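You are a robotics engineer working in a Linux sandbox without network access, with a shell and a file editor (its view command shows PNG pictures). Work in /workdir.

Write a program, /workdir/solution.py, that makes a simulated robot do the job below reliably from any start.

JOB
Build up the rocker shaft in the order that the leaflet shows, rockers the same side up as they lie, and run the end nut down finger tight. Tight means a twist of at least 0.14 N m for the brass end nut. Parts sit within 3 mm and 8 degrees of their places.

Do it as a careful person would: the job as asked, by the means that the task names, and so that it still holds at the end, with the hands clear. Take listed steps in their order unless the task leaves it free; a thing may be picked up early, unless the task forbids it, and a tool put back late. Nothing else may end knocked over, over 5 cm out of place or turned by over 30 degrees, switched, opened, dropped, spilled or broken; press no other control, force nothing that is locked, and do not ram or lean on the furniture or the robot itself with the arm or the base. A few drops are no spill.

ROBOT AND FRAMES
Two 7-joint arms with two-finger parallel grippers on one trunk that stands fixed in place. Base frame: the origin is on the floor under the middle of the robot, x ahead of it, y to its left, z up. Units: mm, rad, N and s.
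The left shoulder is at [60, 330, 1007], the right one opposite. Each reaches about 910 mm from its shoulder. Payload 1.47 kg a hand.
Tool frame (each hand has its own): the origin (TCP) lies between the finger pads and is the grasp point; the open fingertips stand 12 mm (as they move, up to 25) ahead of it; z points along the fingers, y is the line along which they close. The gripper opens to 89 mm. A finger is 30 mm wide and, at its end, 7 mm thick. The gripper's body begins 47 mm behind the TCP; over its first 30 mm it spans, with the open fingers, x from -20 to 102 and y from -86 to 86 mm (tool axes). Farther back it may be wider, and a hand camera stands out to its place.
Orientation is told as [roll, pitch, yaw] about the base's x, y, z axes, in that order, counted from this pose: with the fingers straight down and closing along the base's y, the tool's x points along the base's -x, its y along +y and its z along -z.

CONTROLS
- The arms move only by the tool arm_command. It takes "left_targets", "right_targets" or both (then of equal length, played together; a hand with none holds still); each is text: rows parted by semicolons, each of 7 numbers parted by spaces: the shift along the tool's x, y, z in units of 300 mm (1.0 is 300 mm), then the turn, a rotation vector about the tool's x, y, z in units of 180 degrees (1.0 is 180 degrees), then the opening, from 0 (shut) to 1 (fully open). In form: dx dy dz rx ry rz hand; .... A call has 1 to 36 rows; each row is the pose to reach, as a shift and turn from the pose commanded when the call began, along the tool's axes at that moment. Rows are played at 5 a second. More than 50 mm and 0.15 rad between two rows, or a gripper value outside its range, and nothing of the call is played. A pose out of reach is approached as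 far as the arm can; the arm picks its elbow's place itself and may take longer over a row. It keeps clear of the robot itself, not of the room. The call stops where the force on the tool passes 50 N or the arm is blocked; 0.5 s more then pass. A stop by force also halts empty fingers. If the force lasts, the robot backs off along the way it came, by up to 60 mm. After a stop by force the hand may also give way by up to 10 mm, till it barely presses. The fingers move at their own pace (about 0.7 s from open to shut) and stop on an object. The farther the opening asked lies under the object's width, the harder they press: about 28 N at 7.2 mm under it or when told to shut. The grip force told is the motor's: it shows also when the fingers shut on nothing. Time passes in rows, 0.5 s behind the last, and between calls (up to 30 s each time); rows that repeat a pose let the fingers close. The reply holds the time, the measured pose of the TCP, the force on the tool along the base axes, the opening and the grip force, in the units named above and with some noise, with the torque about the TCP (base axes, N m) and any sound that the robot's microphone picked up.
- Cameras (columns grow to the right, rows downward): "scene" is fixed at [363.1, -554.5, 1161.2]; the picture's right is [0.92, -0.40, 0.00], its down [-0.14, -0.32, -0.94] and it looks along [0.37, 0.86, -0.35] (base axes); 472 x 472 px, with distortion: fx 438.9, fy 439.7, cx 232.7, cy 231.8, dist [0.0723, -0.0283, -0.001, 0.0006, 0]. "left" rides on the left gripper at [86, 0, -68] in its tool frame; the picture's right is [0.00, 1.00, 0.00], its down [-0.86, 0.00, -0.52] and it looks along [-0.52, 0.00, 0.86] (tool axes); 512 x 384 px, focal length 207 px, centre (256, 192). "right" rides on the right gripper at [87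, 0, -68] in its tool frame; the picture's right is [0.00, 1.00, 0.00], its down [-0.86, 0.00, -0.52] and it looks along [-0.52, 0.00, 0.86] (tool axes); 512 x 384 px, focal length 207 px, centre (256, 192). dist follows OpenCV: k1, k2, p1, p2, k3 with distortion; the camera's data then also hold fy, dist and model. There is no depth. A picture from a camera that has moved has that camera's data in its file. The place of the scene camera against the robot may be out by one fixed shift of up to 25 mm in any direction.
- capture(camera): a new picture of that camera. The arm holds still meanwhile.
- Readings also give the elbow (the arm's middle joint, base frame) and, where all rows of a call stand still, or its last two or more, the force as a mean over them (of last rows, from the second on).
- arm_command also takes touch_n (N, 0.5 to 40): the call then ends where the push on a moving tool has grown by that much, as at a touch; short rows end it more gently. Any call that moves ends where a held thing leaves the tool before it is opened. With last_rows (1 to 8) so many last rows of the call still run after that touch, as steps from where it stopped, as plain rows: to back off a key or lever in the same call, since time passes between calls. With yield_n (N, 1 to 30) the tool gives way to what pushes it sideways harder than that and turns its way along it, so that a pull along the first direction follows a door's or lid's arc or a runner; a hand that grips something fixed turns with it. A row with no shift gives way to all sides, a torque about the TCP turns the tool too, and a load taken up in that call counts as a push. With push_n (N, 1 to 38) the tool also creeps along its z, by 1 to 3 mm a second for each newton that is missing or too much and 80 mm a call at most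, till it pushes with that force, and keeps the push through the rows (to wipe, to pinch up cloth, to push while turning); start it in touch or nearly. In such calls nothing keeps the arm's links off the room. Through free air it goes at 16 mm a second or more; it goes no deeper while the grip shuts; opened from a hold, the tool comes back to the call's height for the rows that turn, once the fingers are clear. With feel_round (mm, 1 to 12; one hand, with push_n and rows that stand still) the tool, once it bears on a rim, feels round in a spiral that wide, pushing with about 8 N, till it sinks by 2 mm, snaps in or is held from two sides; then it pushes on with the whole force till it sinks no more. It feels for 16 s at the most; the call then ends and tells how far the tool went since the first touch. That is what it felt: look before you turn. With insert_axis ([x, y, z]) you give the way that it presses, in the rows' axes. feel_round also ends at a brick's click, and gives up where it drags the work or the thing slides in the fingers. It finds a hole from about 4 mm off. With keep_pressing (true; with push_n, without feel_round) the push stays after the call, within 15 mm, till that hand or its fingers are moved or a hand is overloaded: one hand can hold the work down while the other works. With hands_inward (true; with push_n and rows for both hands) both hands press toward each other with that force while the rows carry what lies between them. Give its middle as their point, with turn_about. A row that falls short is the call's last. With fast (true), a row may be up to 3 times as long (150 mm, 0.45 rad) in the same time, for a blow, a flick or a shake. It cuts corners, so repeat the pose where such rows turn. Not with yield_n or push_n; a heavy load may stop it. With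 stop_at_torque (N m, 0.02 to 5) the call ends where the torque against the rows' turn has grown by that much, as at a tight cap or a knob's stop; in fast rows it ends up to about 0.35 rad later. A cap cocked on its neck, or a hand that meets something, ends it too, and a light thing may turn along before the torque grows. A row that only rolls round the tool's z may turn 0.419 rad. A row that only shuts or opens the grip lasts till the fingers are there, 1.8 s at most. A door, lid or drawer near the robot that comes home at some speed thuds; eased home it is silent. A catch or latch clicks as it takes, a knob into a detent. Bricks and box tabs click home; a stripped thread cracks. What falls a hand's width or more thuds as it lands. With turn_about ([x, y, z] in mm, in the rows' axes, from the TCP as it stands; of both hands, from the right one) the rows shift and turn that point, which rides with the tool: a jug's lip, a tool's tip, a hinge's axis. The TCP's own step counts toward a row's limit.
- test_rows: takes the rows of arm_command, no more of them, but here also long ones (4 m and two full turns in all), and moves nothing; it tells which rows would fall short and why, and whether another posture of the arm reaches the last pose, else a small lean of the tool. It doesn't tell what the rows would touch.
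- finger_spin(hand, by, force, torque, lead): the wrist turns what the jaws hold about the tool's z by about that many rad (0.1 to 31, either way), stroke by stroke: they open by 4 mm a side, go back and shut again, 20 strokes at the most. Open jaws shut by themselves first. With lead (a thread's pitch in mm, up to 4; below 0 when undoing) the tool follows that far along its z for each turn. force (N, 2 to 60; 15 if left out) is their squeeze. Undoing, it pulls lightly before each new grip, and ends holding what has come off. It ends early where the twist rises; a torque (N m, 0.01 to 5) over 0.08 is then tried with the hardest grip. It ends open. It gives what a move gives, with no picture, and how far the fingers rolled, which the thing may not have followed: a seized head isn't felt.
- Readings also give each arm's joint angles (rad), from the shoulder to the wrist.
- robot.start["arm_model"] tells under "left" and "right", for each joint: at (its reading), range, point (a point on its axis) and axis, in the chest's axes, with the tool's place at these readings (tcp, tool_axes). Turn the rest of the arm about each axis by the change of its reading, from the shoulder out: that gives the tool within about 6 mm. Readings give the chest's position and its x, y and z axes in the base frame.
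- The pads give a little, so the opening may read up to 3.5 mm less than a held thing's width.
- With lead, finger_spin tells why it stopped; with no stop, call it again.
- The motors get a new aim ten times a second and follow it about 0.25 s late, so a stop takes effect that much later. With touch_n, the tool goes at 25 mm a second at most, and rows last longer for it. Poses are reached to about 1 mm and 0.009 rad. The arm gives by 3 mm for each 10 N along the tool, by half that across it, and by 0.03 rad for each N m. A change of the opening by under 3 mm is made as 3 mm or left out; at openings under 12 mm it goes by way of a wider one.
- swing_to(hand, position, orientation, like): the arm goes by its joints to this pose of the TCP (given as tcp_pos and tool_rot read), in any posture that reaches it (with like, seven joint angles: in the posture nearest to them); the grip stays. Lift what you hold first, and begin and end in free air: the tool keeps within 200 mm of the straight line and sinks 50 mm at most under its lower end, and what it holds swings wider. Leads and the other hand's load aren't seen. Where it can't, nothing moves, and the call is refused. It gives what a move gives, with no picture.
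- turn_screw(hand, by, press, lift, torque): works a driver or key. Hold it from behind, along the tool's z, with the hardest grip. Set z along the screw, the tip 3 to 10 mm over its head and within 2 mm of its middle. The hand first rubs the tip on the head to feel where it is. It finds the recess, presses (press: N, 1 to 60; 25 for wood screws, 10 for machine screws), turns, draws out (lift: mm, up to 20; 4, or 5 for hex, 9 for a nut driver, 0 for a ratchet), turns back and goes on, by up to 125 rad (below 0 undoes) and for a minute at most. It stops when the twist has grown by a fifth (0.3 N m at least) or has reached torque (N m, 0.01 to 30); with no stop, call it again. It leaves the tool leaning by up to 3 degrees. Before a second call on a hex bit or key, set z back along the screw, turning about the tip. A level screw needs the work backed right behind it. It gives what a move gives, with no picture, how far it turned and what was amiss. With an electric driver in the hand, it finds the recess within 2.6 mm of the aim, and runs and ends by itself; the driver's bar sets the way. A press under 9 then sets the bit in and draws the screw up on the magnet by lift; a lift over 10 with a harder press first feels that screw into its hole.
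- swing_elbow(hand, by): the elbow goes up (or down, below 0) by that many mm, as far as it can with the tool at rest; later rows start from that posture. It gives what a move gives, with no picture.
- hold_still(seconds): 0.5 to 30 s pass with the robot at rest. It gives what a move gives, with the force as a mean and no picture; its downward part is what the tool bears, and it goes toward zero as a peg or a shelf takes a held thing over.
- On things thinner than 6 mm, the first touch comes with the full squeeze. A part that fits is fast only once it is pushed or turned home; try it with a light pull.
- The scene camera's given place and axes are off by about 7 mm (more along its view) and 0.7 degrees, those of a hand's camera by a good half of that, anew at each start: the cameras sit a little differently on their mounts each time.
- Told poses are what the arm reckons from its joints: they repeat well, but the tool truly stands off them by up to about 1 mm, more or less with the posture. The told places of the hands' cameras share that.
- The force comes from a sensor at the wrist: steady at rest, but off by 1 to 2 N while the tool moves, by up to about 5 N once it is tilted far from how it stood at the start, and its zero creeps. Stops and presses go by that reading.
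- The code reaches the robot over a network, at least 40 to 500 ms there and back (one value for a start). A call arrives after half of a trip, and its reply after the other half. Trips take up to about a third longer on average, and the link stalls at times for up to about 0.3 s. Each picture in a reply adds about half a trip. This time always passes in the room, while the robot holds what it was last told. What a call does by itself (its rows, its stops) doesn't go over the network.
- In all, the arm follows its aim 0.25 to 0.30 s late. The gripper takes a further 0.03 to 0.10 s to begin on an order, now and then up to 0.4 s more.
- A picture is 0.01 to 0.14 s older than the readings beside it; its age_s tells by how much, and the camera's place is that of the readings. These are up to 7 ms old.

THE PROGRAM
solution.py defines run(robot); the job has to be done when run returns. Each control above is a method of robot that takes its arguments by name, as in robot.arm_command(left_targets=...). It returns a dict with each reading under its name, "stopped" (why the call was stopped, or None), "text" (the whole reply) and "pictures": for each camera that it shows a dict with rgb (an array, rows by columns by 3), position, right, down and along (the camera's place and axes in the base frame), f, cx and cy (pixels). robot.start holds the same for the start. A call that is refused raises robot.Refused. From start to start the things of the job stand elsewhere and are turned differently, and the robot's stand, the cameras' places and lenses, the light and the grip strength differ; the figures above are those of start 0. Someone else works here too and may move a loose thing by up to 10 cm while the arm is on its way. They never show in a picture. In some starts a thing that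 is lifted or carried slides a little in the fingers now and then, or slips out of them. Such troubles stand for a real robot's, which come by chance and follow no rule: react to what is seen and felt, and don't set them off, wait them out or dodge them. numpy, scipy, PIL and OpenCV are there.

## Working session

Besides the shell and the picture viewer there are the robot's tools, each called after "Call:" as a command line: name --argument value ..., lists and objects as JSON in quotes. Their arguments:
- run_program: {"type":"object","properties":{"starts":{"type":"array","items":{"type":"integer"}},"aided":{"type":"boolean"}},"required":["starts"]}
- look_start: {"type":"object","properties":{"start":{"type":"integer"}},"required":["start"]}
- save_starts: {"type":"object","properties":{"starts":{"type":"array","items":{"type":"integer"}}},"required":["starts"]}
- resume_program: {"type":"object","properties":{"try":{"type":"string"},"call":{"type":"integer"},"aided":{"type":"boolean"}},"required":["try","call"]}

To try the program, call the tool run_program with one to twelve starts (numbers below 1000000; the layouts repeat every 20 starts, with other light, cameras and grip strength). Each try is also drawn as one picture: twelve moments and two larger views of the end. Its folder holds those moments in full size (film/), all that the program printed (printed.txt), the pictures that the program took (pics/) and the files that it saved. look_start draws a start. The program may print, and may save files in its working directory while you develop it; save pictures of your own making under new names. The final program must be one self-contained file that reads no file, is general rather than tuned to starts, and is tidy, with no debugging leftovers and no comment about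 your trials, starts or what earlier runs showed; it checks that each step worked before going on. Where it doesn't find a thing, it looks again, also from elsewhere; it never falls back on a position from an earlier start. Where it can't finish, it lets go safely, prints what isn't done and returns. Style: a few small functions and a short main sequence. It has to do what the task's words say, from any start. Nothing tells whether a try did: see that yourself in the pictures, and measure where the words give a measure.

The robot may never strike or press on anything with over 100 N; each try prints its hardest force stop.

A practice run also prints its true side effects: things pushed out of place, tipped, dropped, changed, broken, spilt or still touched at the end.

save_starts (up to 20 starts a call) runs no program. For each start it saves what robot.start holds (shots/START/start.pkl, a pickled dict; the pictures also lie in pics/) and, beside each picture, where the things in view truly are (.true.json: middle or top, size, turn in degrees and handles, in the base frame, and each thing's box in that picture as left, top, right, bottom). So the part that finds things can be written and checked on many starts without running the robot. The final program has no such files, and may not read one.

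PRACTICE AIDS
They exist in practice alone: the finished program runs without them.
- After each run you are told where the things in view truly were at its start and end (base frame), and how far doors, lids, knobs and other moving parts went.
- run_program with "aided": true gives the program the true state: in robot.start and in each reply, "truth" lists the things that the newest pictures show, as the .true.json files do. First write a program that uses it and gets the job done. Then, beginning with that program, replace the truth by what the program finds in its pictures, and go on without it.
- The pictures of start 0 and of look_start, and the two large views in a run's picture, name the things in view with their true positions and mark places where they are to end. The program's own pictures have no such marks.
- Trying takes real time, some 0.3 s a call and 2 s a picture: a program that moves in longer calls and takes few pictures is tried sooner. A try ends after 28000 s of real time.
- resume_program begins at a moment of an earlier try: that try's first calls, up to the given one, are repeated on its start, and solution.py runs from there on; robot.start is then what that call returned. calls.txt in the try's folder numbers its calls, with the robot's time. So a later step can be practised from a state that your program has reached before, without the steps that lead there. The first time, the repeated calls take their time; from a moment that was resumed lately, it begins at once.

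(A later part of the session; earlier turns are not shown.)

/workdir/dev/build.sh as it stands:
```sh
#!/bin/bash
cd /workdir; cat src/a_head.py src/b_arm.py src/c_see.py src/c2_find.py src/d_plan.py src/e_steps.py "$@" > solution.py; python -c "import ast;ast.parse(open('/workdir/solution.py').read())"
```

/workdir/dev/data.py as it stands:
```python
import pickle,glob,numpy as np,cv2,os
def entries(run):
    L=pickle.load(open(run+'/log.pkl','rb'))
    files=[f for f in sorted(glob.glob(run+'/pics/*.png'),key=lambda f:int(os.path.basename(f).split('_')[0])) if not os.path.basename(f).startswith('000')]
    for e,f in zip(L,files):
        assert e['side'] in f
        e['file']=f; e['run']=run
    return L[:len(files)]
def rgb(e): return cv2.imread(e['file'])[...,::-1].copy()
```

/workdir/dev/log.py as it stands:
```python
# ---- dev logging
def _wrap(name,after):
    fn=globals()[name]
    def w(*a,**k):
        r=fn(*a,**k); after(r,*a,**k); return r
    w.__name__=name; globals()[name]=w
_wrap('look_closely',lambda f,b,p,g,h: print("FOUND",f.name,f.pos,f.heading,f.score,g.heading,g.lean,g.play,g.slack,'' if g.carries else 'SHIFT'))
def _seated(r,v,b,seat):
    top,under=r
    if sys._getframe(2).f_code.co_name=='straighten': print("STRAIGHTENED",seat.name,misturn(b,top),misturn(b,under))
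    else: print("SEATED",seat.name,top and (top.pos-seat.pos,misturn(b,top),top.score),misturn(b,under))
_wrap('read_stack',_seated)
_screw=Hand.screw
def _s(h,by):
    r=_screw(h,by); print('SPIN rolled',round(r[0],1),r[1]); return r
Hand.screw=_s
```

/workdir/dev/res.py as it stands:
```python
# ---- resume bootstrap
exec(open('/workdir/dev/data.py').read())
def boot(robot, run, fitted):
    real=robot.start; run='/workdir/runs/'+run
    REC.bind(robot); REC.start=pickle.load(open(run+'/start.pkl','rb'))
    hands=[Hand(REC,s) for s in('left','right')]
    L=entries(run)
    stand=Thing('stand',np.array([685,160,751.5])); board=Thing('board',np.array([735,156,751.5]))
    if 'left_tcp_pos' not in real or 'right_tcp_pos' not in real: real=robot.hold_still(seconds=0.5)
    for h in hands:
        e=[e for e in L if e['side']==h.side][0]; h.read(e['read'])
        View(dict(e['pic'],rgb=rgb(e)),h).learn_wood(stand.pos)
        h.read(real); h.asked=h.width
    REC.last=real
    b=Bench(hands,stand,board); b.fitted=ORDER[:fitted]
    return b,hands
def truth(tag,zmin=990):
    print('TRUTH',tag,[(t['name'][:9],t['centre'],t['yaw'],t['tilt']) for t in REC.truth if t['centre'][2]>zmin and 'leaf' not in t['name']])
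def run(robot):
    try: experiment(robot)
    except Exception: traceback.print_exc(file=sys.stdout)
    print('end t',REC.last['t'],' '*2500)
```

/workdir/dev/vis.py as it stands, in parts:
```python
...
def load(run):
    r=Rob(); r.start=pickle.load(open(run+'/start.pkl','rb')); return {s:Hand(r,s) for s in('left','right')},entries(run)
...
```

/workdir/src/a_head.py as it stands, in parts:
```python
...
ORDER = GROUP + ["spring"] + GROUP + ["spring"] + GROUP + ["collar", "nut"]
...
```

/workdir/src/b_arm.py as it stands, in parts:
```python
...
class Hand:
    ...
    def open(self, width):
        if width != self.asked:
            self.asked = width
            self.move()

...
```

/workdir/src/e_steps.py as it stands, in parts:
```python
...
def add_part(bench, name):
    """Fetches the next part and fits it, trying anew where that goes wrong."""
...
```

```bash
cd /workdir; cat dev/summ.py; cat dev/w2.py; python dev/summ.py runs/038_* | cut -c1-200 | uniq -f1 | head -70
```

```text
import sys,re
for run in sys.argv[1:]:
    L=open(run+'/printed.txt').read().split('\n'); out=[]; n=0
    for l in L:
        m=re.match(r'   #(\d+)',l)
        if m:
            n=int(m[1])
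            if 'feel_down' in l: out.append('F')
            if 'REFUSED' in l: out.append('R')
            if 'left the tool' in l: out.append('\n    #%d LOST %s'%(n,l.split()[2][-40:]+' '+re.search(r'p\[.*?\]',l)[0]))
            continue
        l=re.sub(r'np.float64|array','',l); l=re.sub(r'(\d\.\d)\d+',r'\1',l); l=re.sub(r' +',' ',l).strip()
        if l.startswith('FOUND') and ',' in l.split('[')[0]: out.append('\n    #%d %s |'%(n,l[:100])); continue
        if not l or l.startswith('STATE spoilt') or l.startswith('SEEN') or l.startswith('FOUND') or l.startswith('File') or l.startswith('~') or l.startswith('^'): continue
        if l.startswith('SEATED'):
            m=re.search(r'\]\), \(?(-?[\d.e-]+)\)?,.*\) (-?[\d.e-]+)',l); out.append('%s:%.0f/%.0f'%(l.split()[1][:3],-float(m[1]),-float(m[2])) if m else l)
        elif l.startswith('AIM') or l.startswith('STAND'): pass
        elif l.startswith('SPIN'): out.append('spin'+(re.search(r'rolled[^|]*',l) or [''])[0][6:70])
        else: out.append('\n    #%d %s |'%(n,l[:230]))
    print(run,' '.join(out))
import pickle,glob,sys,numpy as np
rows=[]
for run in sorted(sum((glob.glob(a) for a in sys.argv[1:]),[])):
    txt=open(run+'/printed.txt').read()
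    if 'is built up' not in txt: print(run,'NOT DONE'); continue
    L=pickle.load(open(run+'/log.pkl','rb')); T={}
    for e in L[-6:]:
        for t in e['truth'] or []:
            if t['centre'][2]>780 and abs(t['centre'][0]-685)<20 and abs(t['centre'][1]-160)<20: T[(t['name'][:3],round(t['centre'][2]/10))]=t
    s=[t for k,t in T.items() if k[0]=='roc']; y0=s[0]['yaw'] if s else -90
    r={k:(t['yaw']-y0,t['tilt']) for k,t in sorted(T.items(),key=lambda it:it[0][1]) if k[0] in('bla','blu','all')}
    print(run[5:].ljust(12),' '.join('%5.1f'%v[0] for v in r.values()),'| tilt %.1f'%max(t['tilt'] for t in T.values()),'| stand',s and (s[0]['centre'][:2],y0))
runs/038_start51 bla:-1/-0 
    #58 the pedestal did not come between the fingers; trying again | ped:-0/-3 blu:2/0 F spr:-0/2 F 
    #156 the black rocker did not go down the shaft; trying again | F bla:-6/-0 
    #203 STRAIGHTENED black rocker 1.4 0.0 | F ped:-1/-2 F blu:0/0 F spr:-0/0 bla:-2/-0 ped:-1/-2 blu:-2/0 col:-0/-2 spin 10.0 False spin 10.0 False spin 10.0 False spin 7.5 True nut:-0/0 
    #389 The rocker shaft is built up and its nut is tight. | 
    #390 end t 1027.5 |
runs/038_start59 bla:0/-0 F ped:-0/-2 
    #82 LOST add_part>bring_over_shaft>travel>swing p[645.7, -35.2, 956.1] 
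    #84 the blue rocker slipped in the fingers; trying again | 
    #96 FOUND blue rocker, pad up [640.3 -27.4 751.7] 167.7 0.4 0 40.0 14 (0.0, 0.0) SHIFT | 
    #99 FOUND blue rocker, pad down [640.6 -27.2 751.7] 165.7 0.6 -90 20 14 (0, 0) SHIFT | 
    #101 FOUND blue rocker, pad down [640.5 -27.6 751.7] 165.1 0.6 -90 20 14 (0, 0) SHIFT | 
    #105 the blue rocker did not come between the fingers; trying again | 
    #111 FOUND blue rocker, pad up [640.7 -26.5 751.7] 525.1 0.6 0 0 14 (0, 0) SHIFT | 
    #113 FOUND blue rocker, pad up [640.8 -26.6 751.7] 524.8 0.5 0 0 14 (0, 0) SHIFT | 
    #125 FOUND blue rocker, pad up [623.1 -63.7 751.7] -59.4 0.3 0 40.0 14 (0.0, 0.0) SHIFT | 
    #160 the blue rocker did not come between the fingers; trying again | blu:-0/0 spr:-0/-1 F bla:-0/-0 ped:-2/0 blu:-0/0 spr:-0/-0 bla:-1/-0 ped:-0/-2 R R F blu:-3/-0 col:-0/-4 spin 10.0 False spin 
    #433 The rocker shaft is built up and its nut is tight. | 
    #434 end t 1058.6 |
runs/038_start60 F bla:0/-0 F ped:-0/-2 F blu:-1/0 spr:-0/-0 F bla:-7/-0 
    #145 STRAIGHTENED black rocker 2.7 0.0 | F ped:-0/-3 blu:-1/0 
    #197 the spring did not come between the fingers; trying again | spr:-0/-2 F bla:-0/-0 F ped:-0/-2 blu:-0/0 col:-0/-1 spin 10.0 False spin 10.0 False spin 10.0 False spin 7.5 True nut:-0/-0 
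    #343 The rocker shaft is built up and its nut is tight. | 
    #344 end t 849.8 |
runs/038_start61 
    #36 the black rocker did not come between the fingers; trying again | bla:-1/-0 ped:-0/-3 F blu:-1/0 F spr:-0/-0 
    #133 LOST add_part>fetch>pick_up p[685.9, 414.7, 862.4] 
    #133 the black rocker slipped in the fingers; trying again | F 
    #162 the black rocker did not go down the shaft; trying again | F bla:-0/-0 F ped:-3/-1 F blu:0/-0 spr:-0/-0 bla:-0/-0 F ped:-0/1 F blu:-0/0 F col:-0/-1 spin 10.0 False spin 10.0 False spin 10.0 F
    #383 The rocker shaft is built up and its nut is tight. | 
    #384 end t 864.9 |
runs/038_start62 F bla:0/-0 F ped:0/3 F blu:-1/1 F spr:-0/0 F bla:0/-0 ped:-1/-0 blu:4/1 
    #187 STRAIGHTENED blue rocker -0.8 -0.8 | spr:-0/2 bla:-0/-0 ped:0/-2 blu:-0/1 F col:-0/-1 spin 10.0 False spin 10.0 False spin 10.0 False spin 7.6 True nut:-0/0 
    #332 The rocker shaft is built up and its nut is tight. | 
    #333 end t 812.2 |
runs/038_start63 F bla:-1/-0 
    #58 the pedestal did not come between the fingers; trying again | F ped:-0/-1 blu:-0/0 spr:-0/-0 F bla:-2/-0 F ped:-2/-0 blu:-0/0 spr:-0/0 bla:-6/-0 
    #235 STRAIGHTENED black rocker -0.1 0.0 | 
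    #258 LOST add_part>fetch>pick_up p[718.2, 319.1, 869.0] 
    #258 the pedestal slipped in the fingers; trying again | F ped:0/-0 
    #294 LOST add_part>bring_over_shaft>travel>swing p[694.8, -8.3, 954.6] 
    #296 the blue rocker slipped in the fingers; trying again | F blu:-2/0 F col:-0/-3 spin 10.0 False spin 10.0 False spin 10.0 False spin 7.5 True nut:-0/0 
    #375 The rocker shaft is built up and its nut is tight. | 
    #376 end t 836.7 |
runs/038_start64 
    #37 the black rocker did not come between the fingers; trying again | F bla:-2/-0 F ped:-0/-2 F blu:-3/1 spr:-0/-3 F bla:-1/-0 F ped:-2/-2 F blu:-1/0 spr:-0/-1 bla:-0/-0 F ped:-1/-2 F blu:-1/1 F c
    #330 The rocker shaft is built up and its nut is tight. | 
    #331 end t 820.5 |
runs/038_start65 F bla:-0/-0 F ped:1/-1 blu:0/1 F spr:-0/0 F bla:-1/-0 F ped:0/-1 blu:-1/0 spr:-0/-0 bla:0/-0 F ped:-1/-2 F blu:-2/-0 F col:-0/-2 spin 10.0 False spin 10.0 False spin 10.0 False spin 7
    #315 The rocker shaft is built up and its nut is tight. | 
    #316 end t 812.5 |
runs/038_start66 F bla:-1/-0 F ped:-0/-3 blu:-2/0 spr:-0/-3 bla:-0/-0 F ped:-2/-2 blu:-1/0 spr:-0/-1 bla:-0/-0 ped:-0/-1 F blu:-2/-9 
    #275 STRAIGHTENED blue rocker -11.8 0.5 | 
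    #288 STRAIGHTENED blue rocker 0.4 0.1 | col:-0/-0 spin 10.0 False spin 10.0 False spin 10.0 False spin 7.6 True nut:-0/1 
    #342 The rocker shaft is built up and its nut is tight. | 
    #343 end t 773.7 |
runs/038_start67 F bla:-1/-0 F ped:-1/-2 blu:-1/1 F spr:-0/-0 bla:-1/-0 F ped:-3/-2 blu:2/1 spr:-0/2 bla:-1/-0 F ped:-0/-2 blu:-1/1 F col:-0/-1 spin 10.0 False spin 10.0 False spin 10.0 False spin 7.6
    #316 The rocker shaft is built up and its nut is tight. | 
    #317 end t 727.8 |
```

```bash
cd /workdir; python - <<'EOF'
import pickle,glob
for r in sorted(glob.glob('runs/038_*')):
    L=pickle.load(open(r+'/log.pkl','rb'))
    last={}
    for e in L:
        for t in e['truth'] or []:
            if t['centre'][2]>780 and t['name'][:3] in('bla','blu','all','yel','bro','bra'):
                last[(t['name'][:5],round(t['centre'][2]/8))]=t.get('tilt')
    T=[t for t in L[-1]['truth'] if t['centre'][2]>780 and t['name'][:3] in('bla','blu','all','yel','bro','bra')]
    print(r,len(T),[t['tilt'] for t in sorted(T,key=lambda t:t['centre'][2])])
print(T[0])
EOF
grep -h "rose to the torque" runs/038_*/printed.txt | cut -c1-400 | head -3
```

```text
runs/038_start51 13 [0, 0, 0, 0, 0, 0, 0, 0, 0, 0, 0, 0, 0]
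runs/038_start59 13 [0, 0, 0, 0, 0, 0, 0, 0, 0, 0, 0, 0, 0]
runs/038_start60 13 [0, 0, 0, 0, 0, 0, 0, 0, 0, 0, 0, 0, 0]
runs/038_start61 13 [0, 0, 0, 0, 0, 0, 0, 0, 0, 0, 0, 0, 0]
runs/038_start62 13 [0, 0, 0, 0, 0, 0, 0, 0, 0, 0, 0, 0, 0]
runs/038_start63 13 [0, 0, 0, 0, 0, 0, 0, 0, 0, 0, 0, 0, 0]
runs/038_start64 13 [0, 0, 0, 0, 0, 0, 0, 0, 0, 0, 0, 0, 0]
runs/038_start65 13 [0, 0, 0, 0, 0, 0, 0, 0, 0, 0, 0, 0, 0]
runs/038_start66 13 [0, 0, 0, 0, 0, 0, 0, 0, 0, 0, 0, 0, 0]
runs/038_start67 13 [0, 0, 0, 0, 0, 0, 0, 0, 0, 0, 0, 0, 0]
{'name': 'black exhaust rocker', 'centre': [687.0, 156.0, 868.0], 'size': [67.0, 29.0, 16.0], 'yaw': -90.0, 'tilt': 0, 'foot_top_z': [860.0, 876.0]}
   #385 t1018 add_part>fit_nut>run_down>screw l finge p[685.9, 159.2, 1030.1] w39.2 F[0.1, 0.8, -0.2] q[0.3, 0.8, -0.0, 0.8, 0.0, 1.6, 0.3] the twist at the wrist rose to the torque asked for 
   #429 t1050 add_part>fit_nut>run_down>screw l finge p[685.2, 160.4, 1032.1] w39.2 F[-1.0, 0.3, -0.7] q[0.3, 0.7, -0.0, 0.8, -0.0, 1.6, 0.3] the twist at the wrist rose to the torque asked for 
   #339 t841 add_part>fit_nut>run_down>screw l finge p[685.5, 159.8, 1032.4] w39.1 F[0.6, -0.5, 0.4] q[0.3, 0.7, 0.0, 0.9, 0.0, 1.6, 0.3] the twist at the wrist rose to the torque asked for 
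```

```bash
cd /workdir; ls shots | tr '\n' ' '; ls shots/0 shots/0/pics; python - <<'EOF'
import json,glob
j=json.load(open(sorted(glob.glob('shots/0/pics/*scene*.true.json'))[0]))
T=j if isinstance(j,list) else j.get('things',j)
for t in T:
    if 'leaf' in t['name']: print(t)
EOF
cat > dev/x9.py <<'EOF'
def experiment(robot):
    b,H=boot(robot,'036_start51',0)
    for h in H: h.open(45)
    b.mishaps.add('black rocker')
    for name in ORDER[:9]: add_part(b,name)
    truth('end',770)
EOF
dev/build.sh dev/rec.py dev/log.py dev/res.py dev/x9.py
```

```text
0 1 10 11 12 13 14 15 16 17 18 19 2 3 4 5 500 501 502 503 504 505 506 507 508 509 510 511 512 513 514 515 516 517 518 519 6 7 8 9 shots/0:
pics
start.pkl

shots/0/pics:
000_left.json
000_left.png
000_left.true.json
000_right.json
000_right.png
000_right.true.json
000_scene.json
000_scene.png
000_scene.true.json
```

Call:
resume_program --try "036_start51" --call 39 --aided true

```text
start 51: the program ran to its end; ended at 756 s after 272 calls; force stops 0; side effects: none; picture: runs/039_start51/film.png
truly, at the start (base frame, mm): black exhaust rocker middle [692.0, 405.0, 760.0], turned -82.0 degrees; alloy pedestal middle [700.0, 304.0, 762.0], turned -86.0 degrees; blue inlet rocker middle [767.0, -110.0, 760.0], turned -85.0 degrees; yellow spacer spring middle [620.0, -20.0, 767.0], turned -90.0 degrees; black exhaust rocker middle [621.0, 410.0, 760.0], turned -96.0 degrees; alloy pedestal middle [780.0, 311.0, 762.0], turned -95.0 degrees; blue inlet rocker middle [691.0, -105.0, 760.0], turned -98.0 degrees; yellow spacer spring middle [690.0, -20.0, 767.0], turned -90.0 degrees; black exhaust rocker middle [766.0, 410.0, 760.0], turned -94.0 degrees; alloy pedestal middle [620.0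, 305.0, 762.0], turned -90.0 degrees; blue inlet rocker middle [622.0, -110.0, 760.0], turned -86.0 degrees; bronze thrust collar middle [765.0, -10.0, 757.0], turned -90.0 degrees; brass end nut middle [645.0, 45.0, 758.0], turned -90.0 degrees
truly, at the end (base frame, mm): black exhaust rocker middle [687.0, 155.0, 786.0], turned -90.0 degrees; alloy pedestal middle [675.0, 159.0, 886.0], turned -90.0 degrees; blue inlet rocker middle [767.0, -110.0, 760.0], turned -85.0 degrees; yellow spacer spring middle [685.0, 160.0, 845.0], turned -90.0 degrees; black exhaust rocker middle [686.0, 155.0, 950.0], turned -90.0 degrees; alloy pedestal middle [780.0, 310.0, 762.0], turned -95.0 degrees; blue inlet rocker middle [687.0, 155.0, 904.0], turned -90.0 degrees; yellow spacer spring middle [686.0, 159.0, 927.0], turned -90.0 degrees; black exhaust rocker middle [686.0, 155.0, 868.0], turned -90.0 degrees; alloy pedestal middle [676.0, 159.0, 804.0], turned -89.0 degrees; blue inlet rocker middle [687.0, 155.0, 822.0], turned -86.0 degrees; bronze thrust collar middle [765.0, -10.0, 757.0], turned -90.0 degrees; brass end nut middle [645.0, 45.0, 758.0], turned -90.0 degrees; rocker shaft stand middle [685.0, 160.0, 884.0], turned -90.0 degrees; rocker job board middle [735.0, 160.0, 752.0], turned -90.0 degrees
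```

```bash
cd /workdir; grep -v "^   #" runs/039_start51/printed.txt | grep -v SEATED | cut -c1-420 | grep -v "^ *$"; python - <<'EOF'
import json,glob,pickle,numpy as np,cv2
# leaflet crops across the layouts
ims=[]
for s in range(20):
    best=None
    for cam in ('scene','left','right'):
        j=json.load(open(f'shots/{s}/pics/000_{cam}.true.json'))
        T=j if isinstance(j,list) else j.get('things',[])
        for t in T:
            if 'leaf' in t['name']: print(s,cam,{k:t[k] for k in t if k in('centre','box','yaw')}) if s<2 else None
EOF
ls v | head -50
```

```text
FOUND black rocker [571.2 420.2 739.5] 450.4 0.20803694427013397 68 40.0 14 (0, 0) SHIFT
FOUND black rocker [689.4 410.  751.5] 7.999999999999999 0.31421709060668945 -68 40.0 14 (0.0, 0.0) 
FOUND pedestal [630.2    304.6    749.9375] -0.8 0.6979182958602905 -90 40.0 14 (0.0, 0.0) 
FOUND blue rocker [ 620.2    -103.9     749.9375] 5.000000000000006 0.6528175473213196 68 40.0 14 (0.0, 0.0) 
FOUND spring [621.1    -19.1    749.9375] 0.0 0.6093087196350098 60 40.0 14 (0.0, 0.0) 
FOUND black rocker [574.4    419.     737.9375] 451.4 0.2217753678560257 68 40.0 14 (0, 0) SHIFT
FOUND black rocker [765.     413.6    749.9375] -4.399999999999989 0.3225996494293213 -68 40.0 14 (0.0, 0.0) 
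FOUND pedestal [710.6    304.9    749.9375] 3.1999999999999944 0.7302106022834778 -90 40.0 14 (0.0, 0.0) 
FOUND blue rocker [690.9    -99.     749.9375] 352.8 0.6324025988578796 68 40.0 14 (0.0, 0.0) 
FOUND spring [690.9    -19.     749.9375] 0.0 0.6792294383049011 60 40.0 14 (0.0, 0.0) 
FOUND black rocker [574.6    418.7    737.9375] 452.0 0.20046702027320862 68 40.0 14 (0, 0) SHIFT
the black rocker is not where it was; trying again
FOUND black rocker, upside down [566.6    421.6    737.9375] 277.4 0.27707111835479736 68 40.0 14 (0, 0) SHIFT
FOUND black rocker, upside down [622.5    415.7    749.9375] -7.725000000000011 0.3655111789703369 0 40.0 14 (0.0, 0.0) SHIFT
FOUND black rocker, pad down [657.8    389.7    749.9375] 69.60000000000001 0.4343407154083252 0 40.0 14 (0.0, 0.0) SHIFT
FOUND black rocker [622.8    412.1    749.9375] 78.99999999999999 0.38144174218177795 -90 40.0 14 (0.0, 0.0) 
TRUTH end [('black exh', [687.0, 155.0, 786.0], -90.0, 0), ('alloy ped', [675.0, 159.0, 886.0], -90.0, 0), ('yellow sp', [685.0, 160.0, 845.0], -90.0, 0), ('black exh', [686.0, 155.0, 950.0], -90.0, 0), ('blue inle', [687.0, 155.0, 904.0], -90.0, 0), ('yellow sp', [686.0, 159.0, 927.0], -90.0, 0), ('black exh', [686.0, 155.0, 868.0], -90.0, 0), ('alloy ped', [676.0, 159.0, 804.0], -89.0, 0), ('blue inle', [687.0, 155
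end t 755.7                                                                                                                                                                                                                                                                                                                                                                                                                         
a.png
b.png
c.png
layouts.txt
leaf.png
leaf20.png
scenes0.png
scenes1.png
scenes20.png
```

View /workdir/start0/pics/000_scene.png

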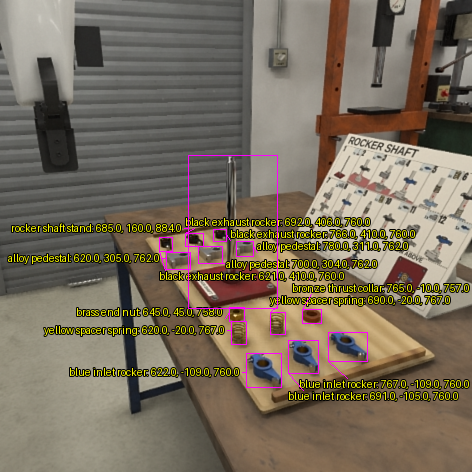

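View /workdir/v/leaf20.png

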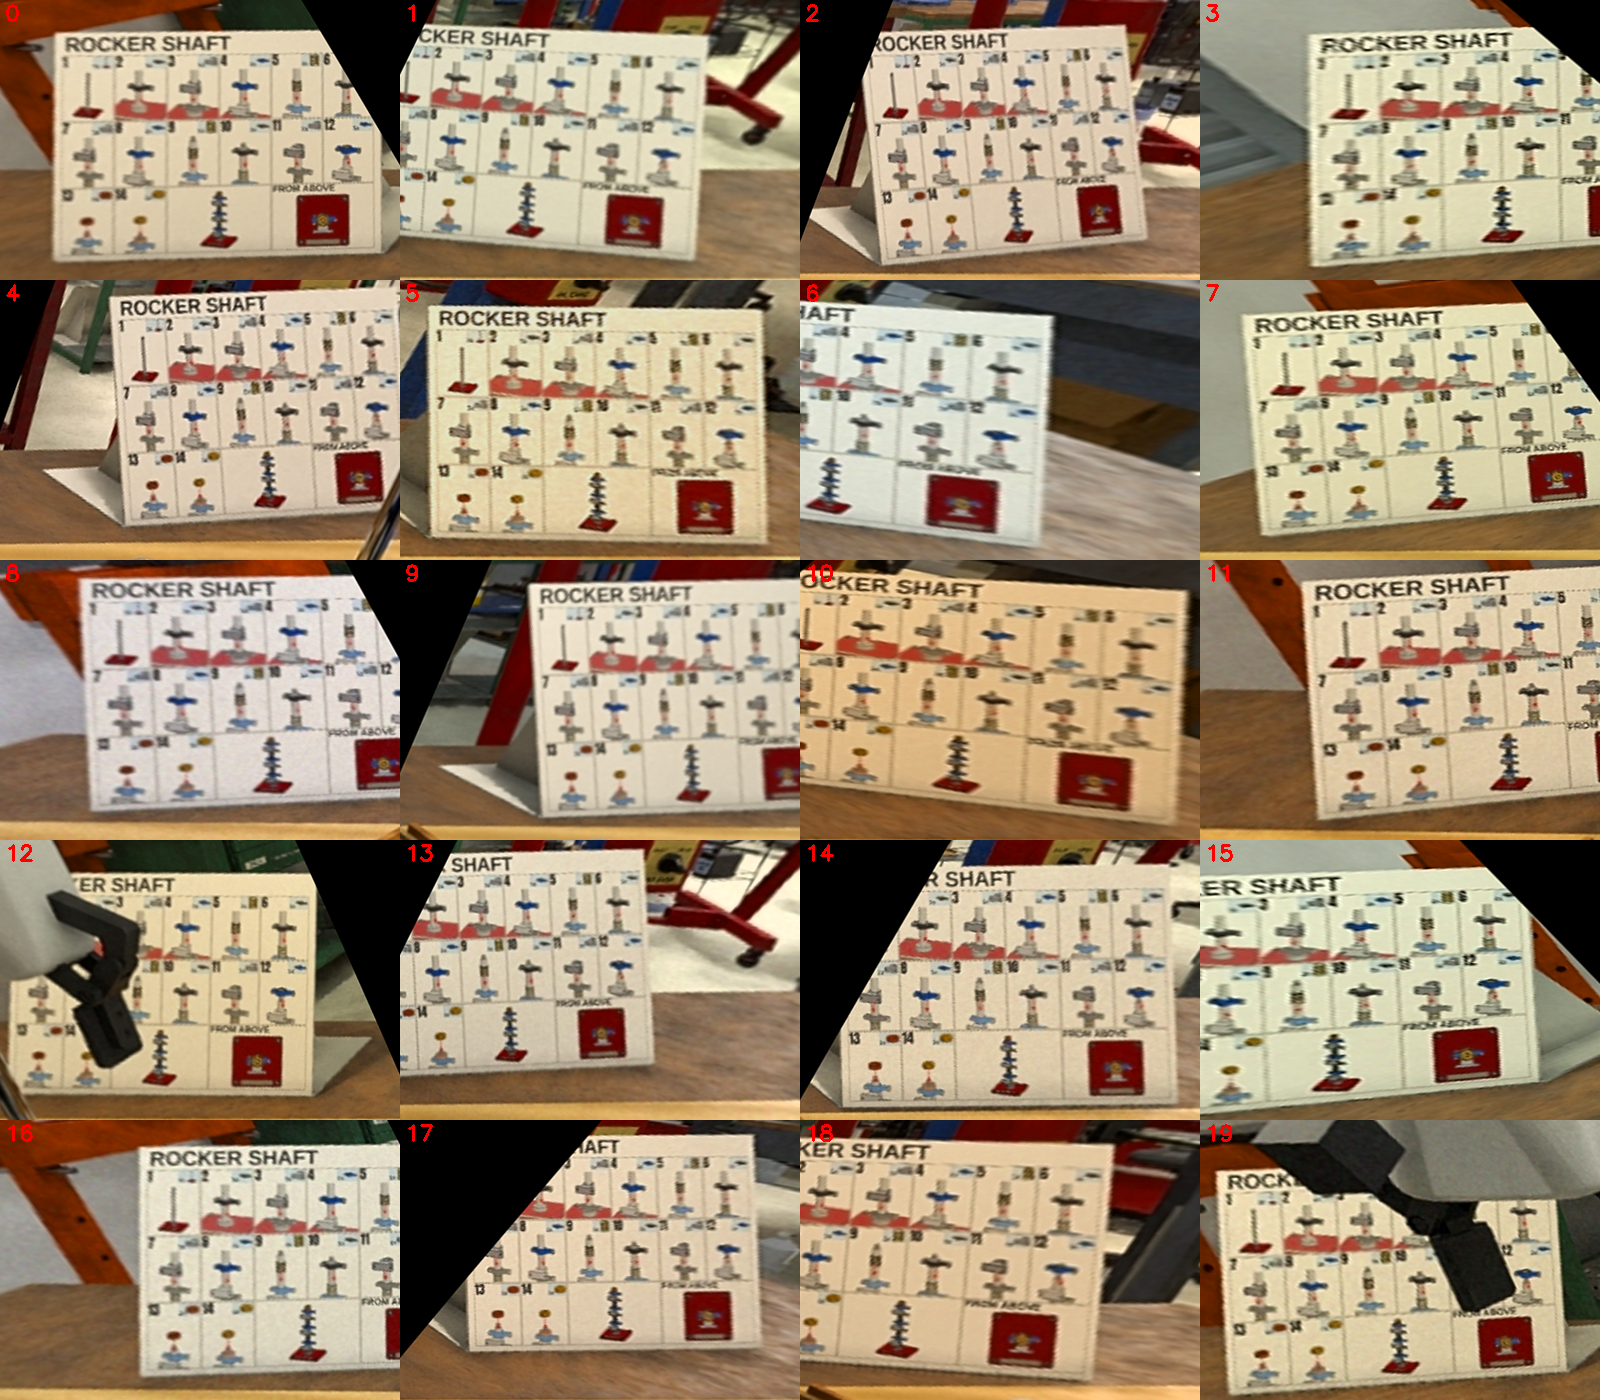

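```bash
cd /workdir; dev/build.sh; wc solution.py; awk 'length>110{print FILENAME": "FNR}' solution.py; grep -n "truth\|open(\"\|pickle\|print(" solution.py; python -m pyflakes solution.py 2>&1 | head; python -m pycodestyle --max-line-length=110 solution.py 2>&1 | head; grep -n -B3 "^# -----" solution.py | head -50
```

```text
 1345  7542 60495 solution.py
68:def footprint(points):
525:            cv2.fillConvexPoly(mask, footprint(solid / cell + 28), 1)
658:            cv2.fillConvexPoly(tops, footprint(solid - [*self.corner, 0]), float(solid[..., 2].max()))
1324:            print(f"{trouble}; trying again")
1340:        print("The rocker shaft is built up and its nut is tight.")
1343:        print(f"Not done: {trouble}. Still to be fitted: {', '.join(left) or 'nothing'}.")
python3.13: No module named pyflakes
python3.13: No module named pycodestyle
50-    return Rotation.from_euler("yz", [-lean, heading], degrees=True).as_matrix() @ FINGERS_DOWN
51-
52-
53:# ---------------------------------------------------------------- the things
--
196-        return np.linalg.norm((self.pos - other.pos)[:2])
197-
198-
199:# ---------------------------------------------------------------- the arms
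--
371-    return np.array([point for box in ticks for point in product(*box)])
372-
373-
374:# ---------------------------------------------------------------- seeing
--
643-    return top, None
644-
645-
646:# ---------------------------------------------------------------- planning
--
938-        raise Trouble(f"the {hand.side} arm found no free way")
939-
940-
941:# ---------------------------------------------------------------- looking round
--
1057-    bench.aims[grip.hand, grip.lean] = (top.pos - bench.stand.pos) * [1, 1, 0]
1058-
1059-
1060:# ---------------------------------------------------------------- taking parts
--
1168-    raise Trouble(f"the {name} lies awkwardly")
1169-
1170-
1171:# ---------------------------------------------------------------- fitting parts
```

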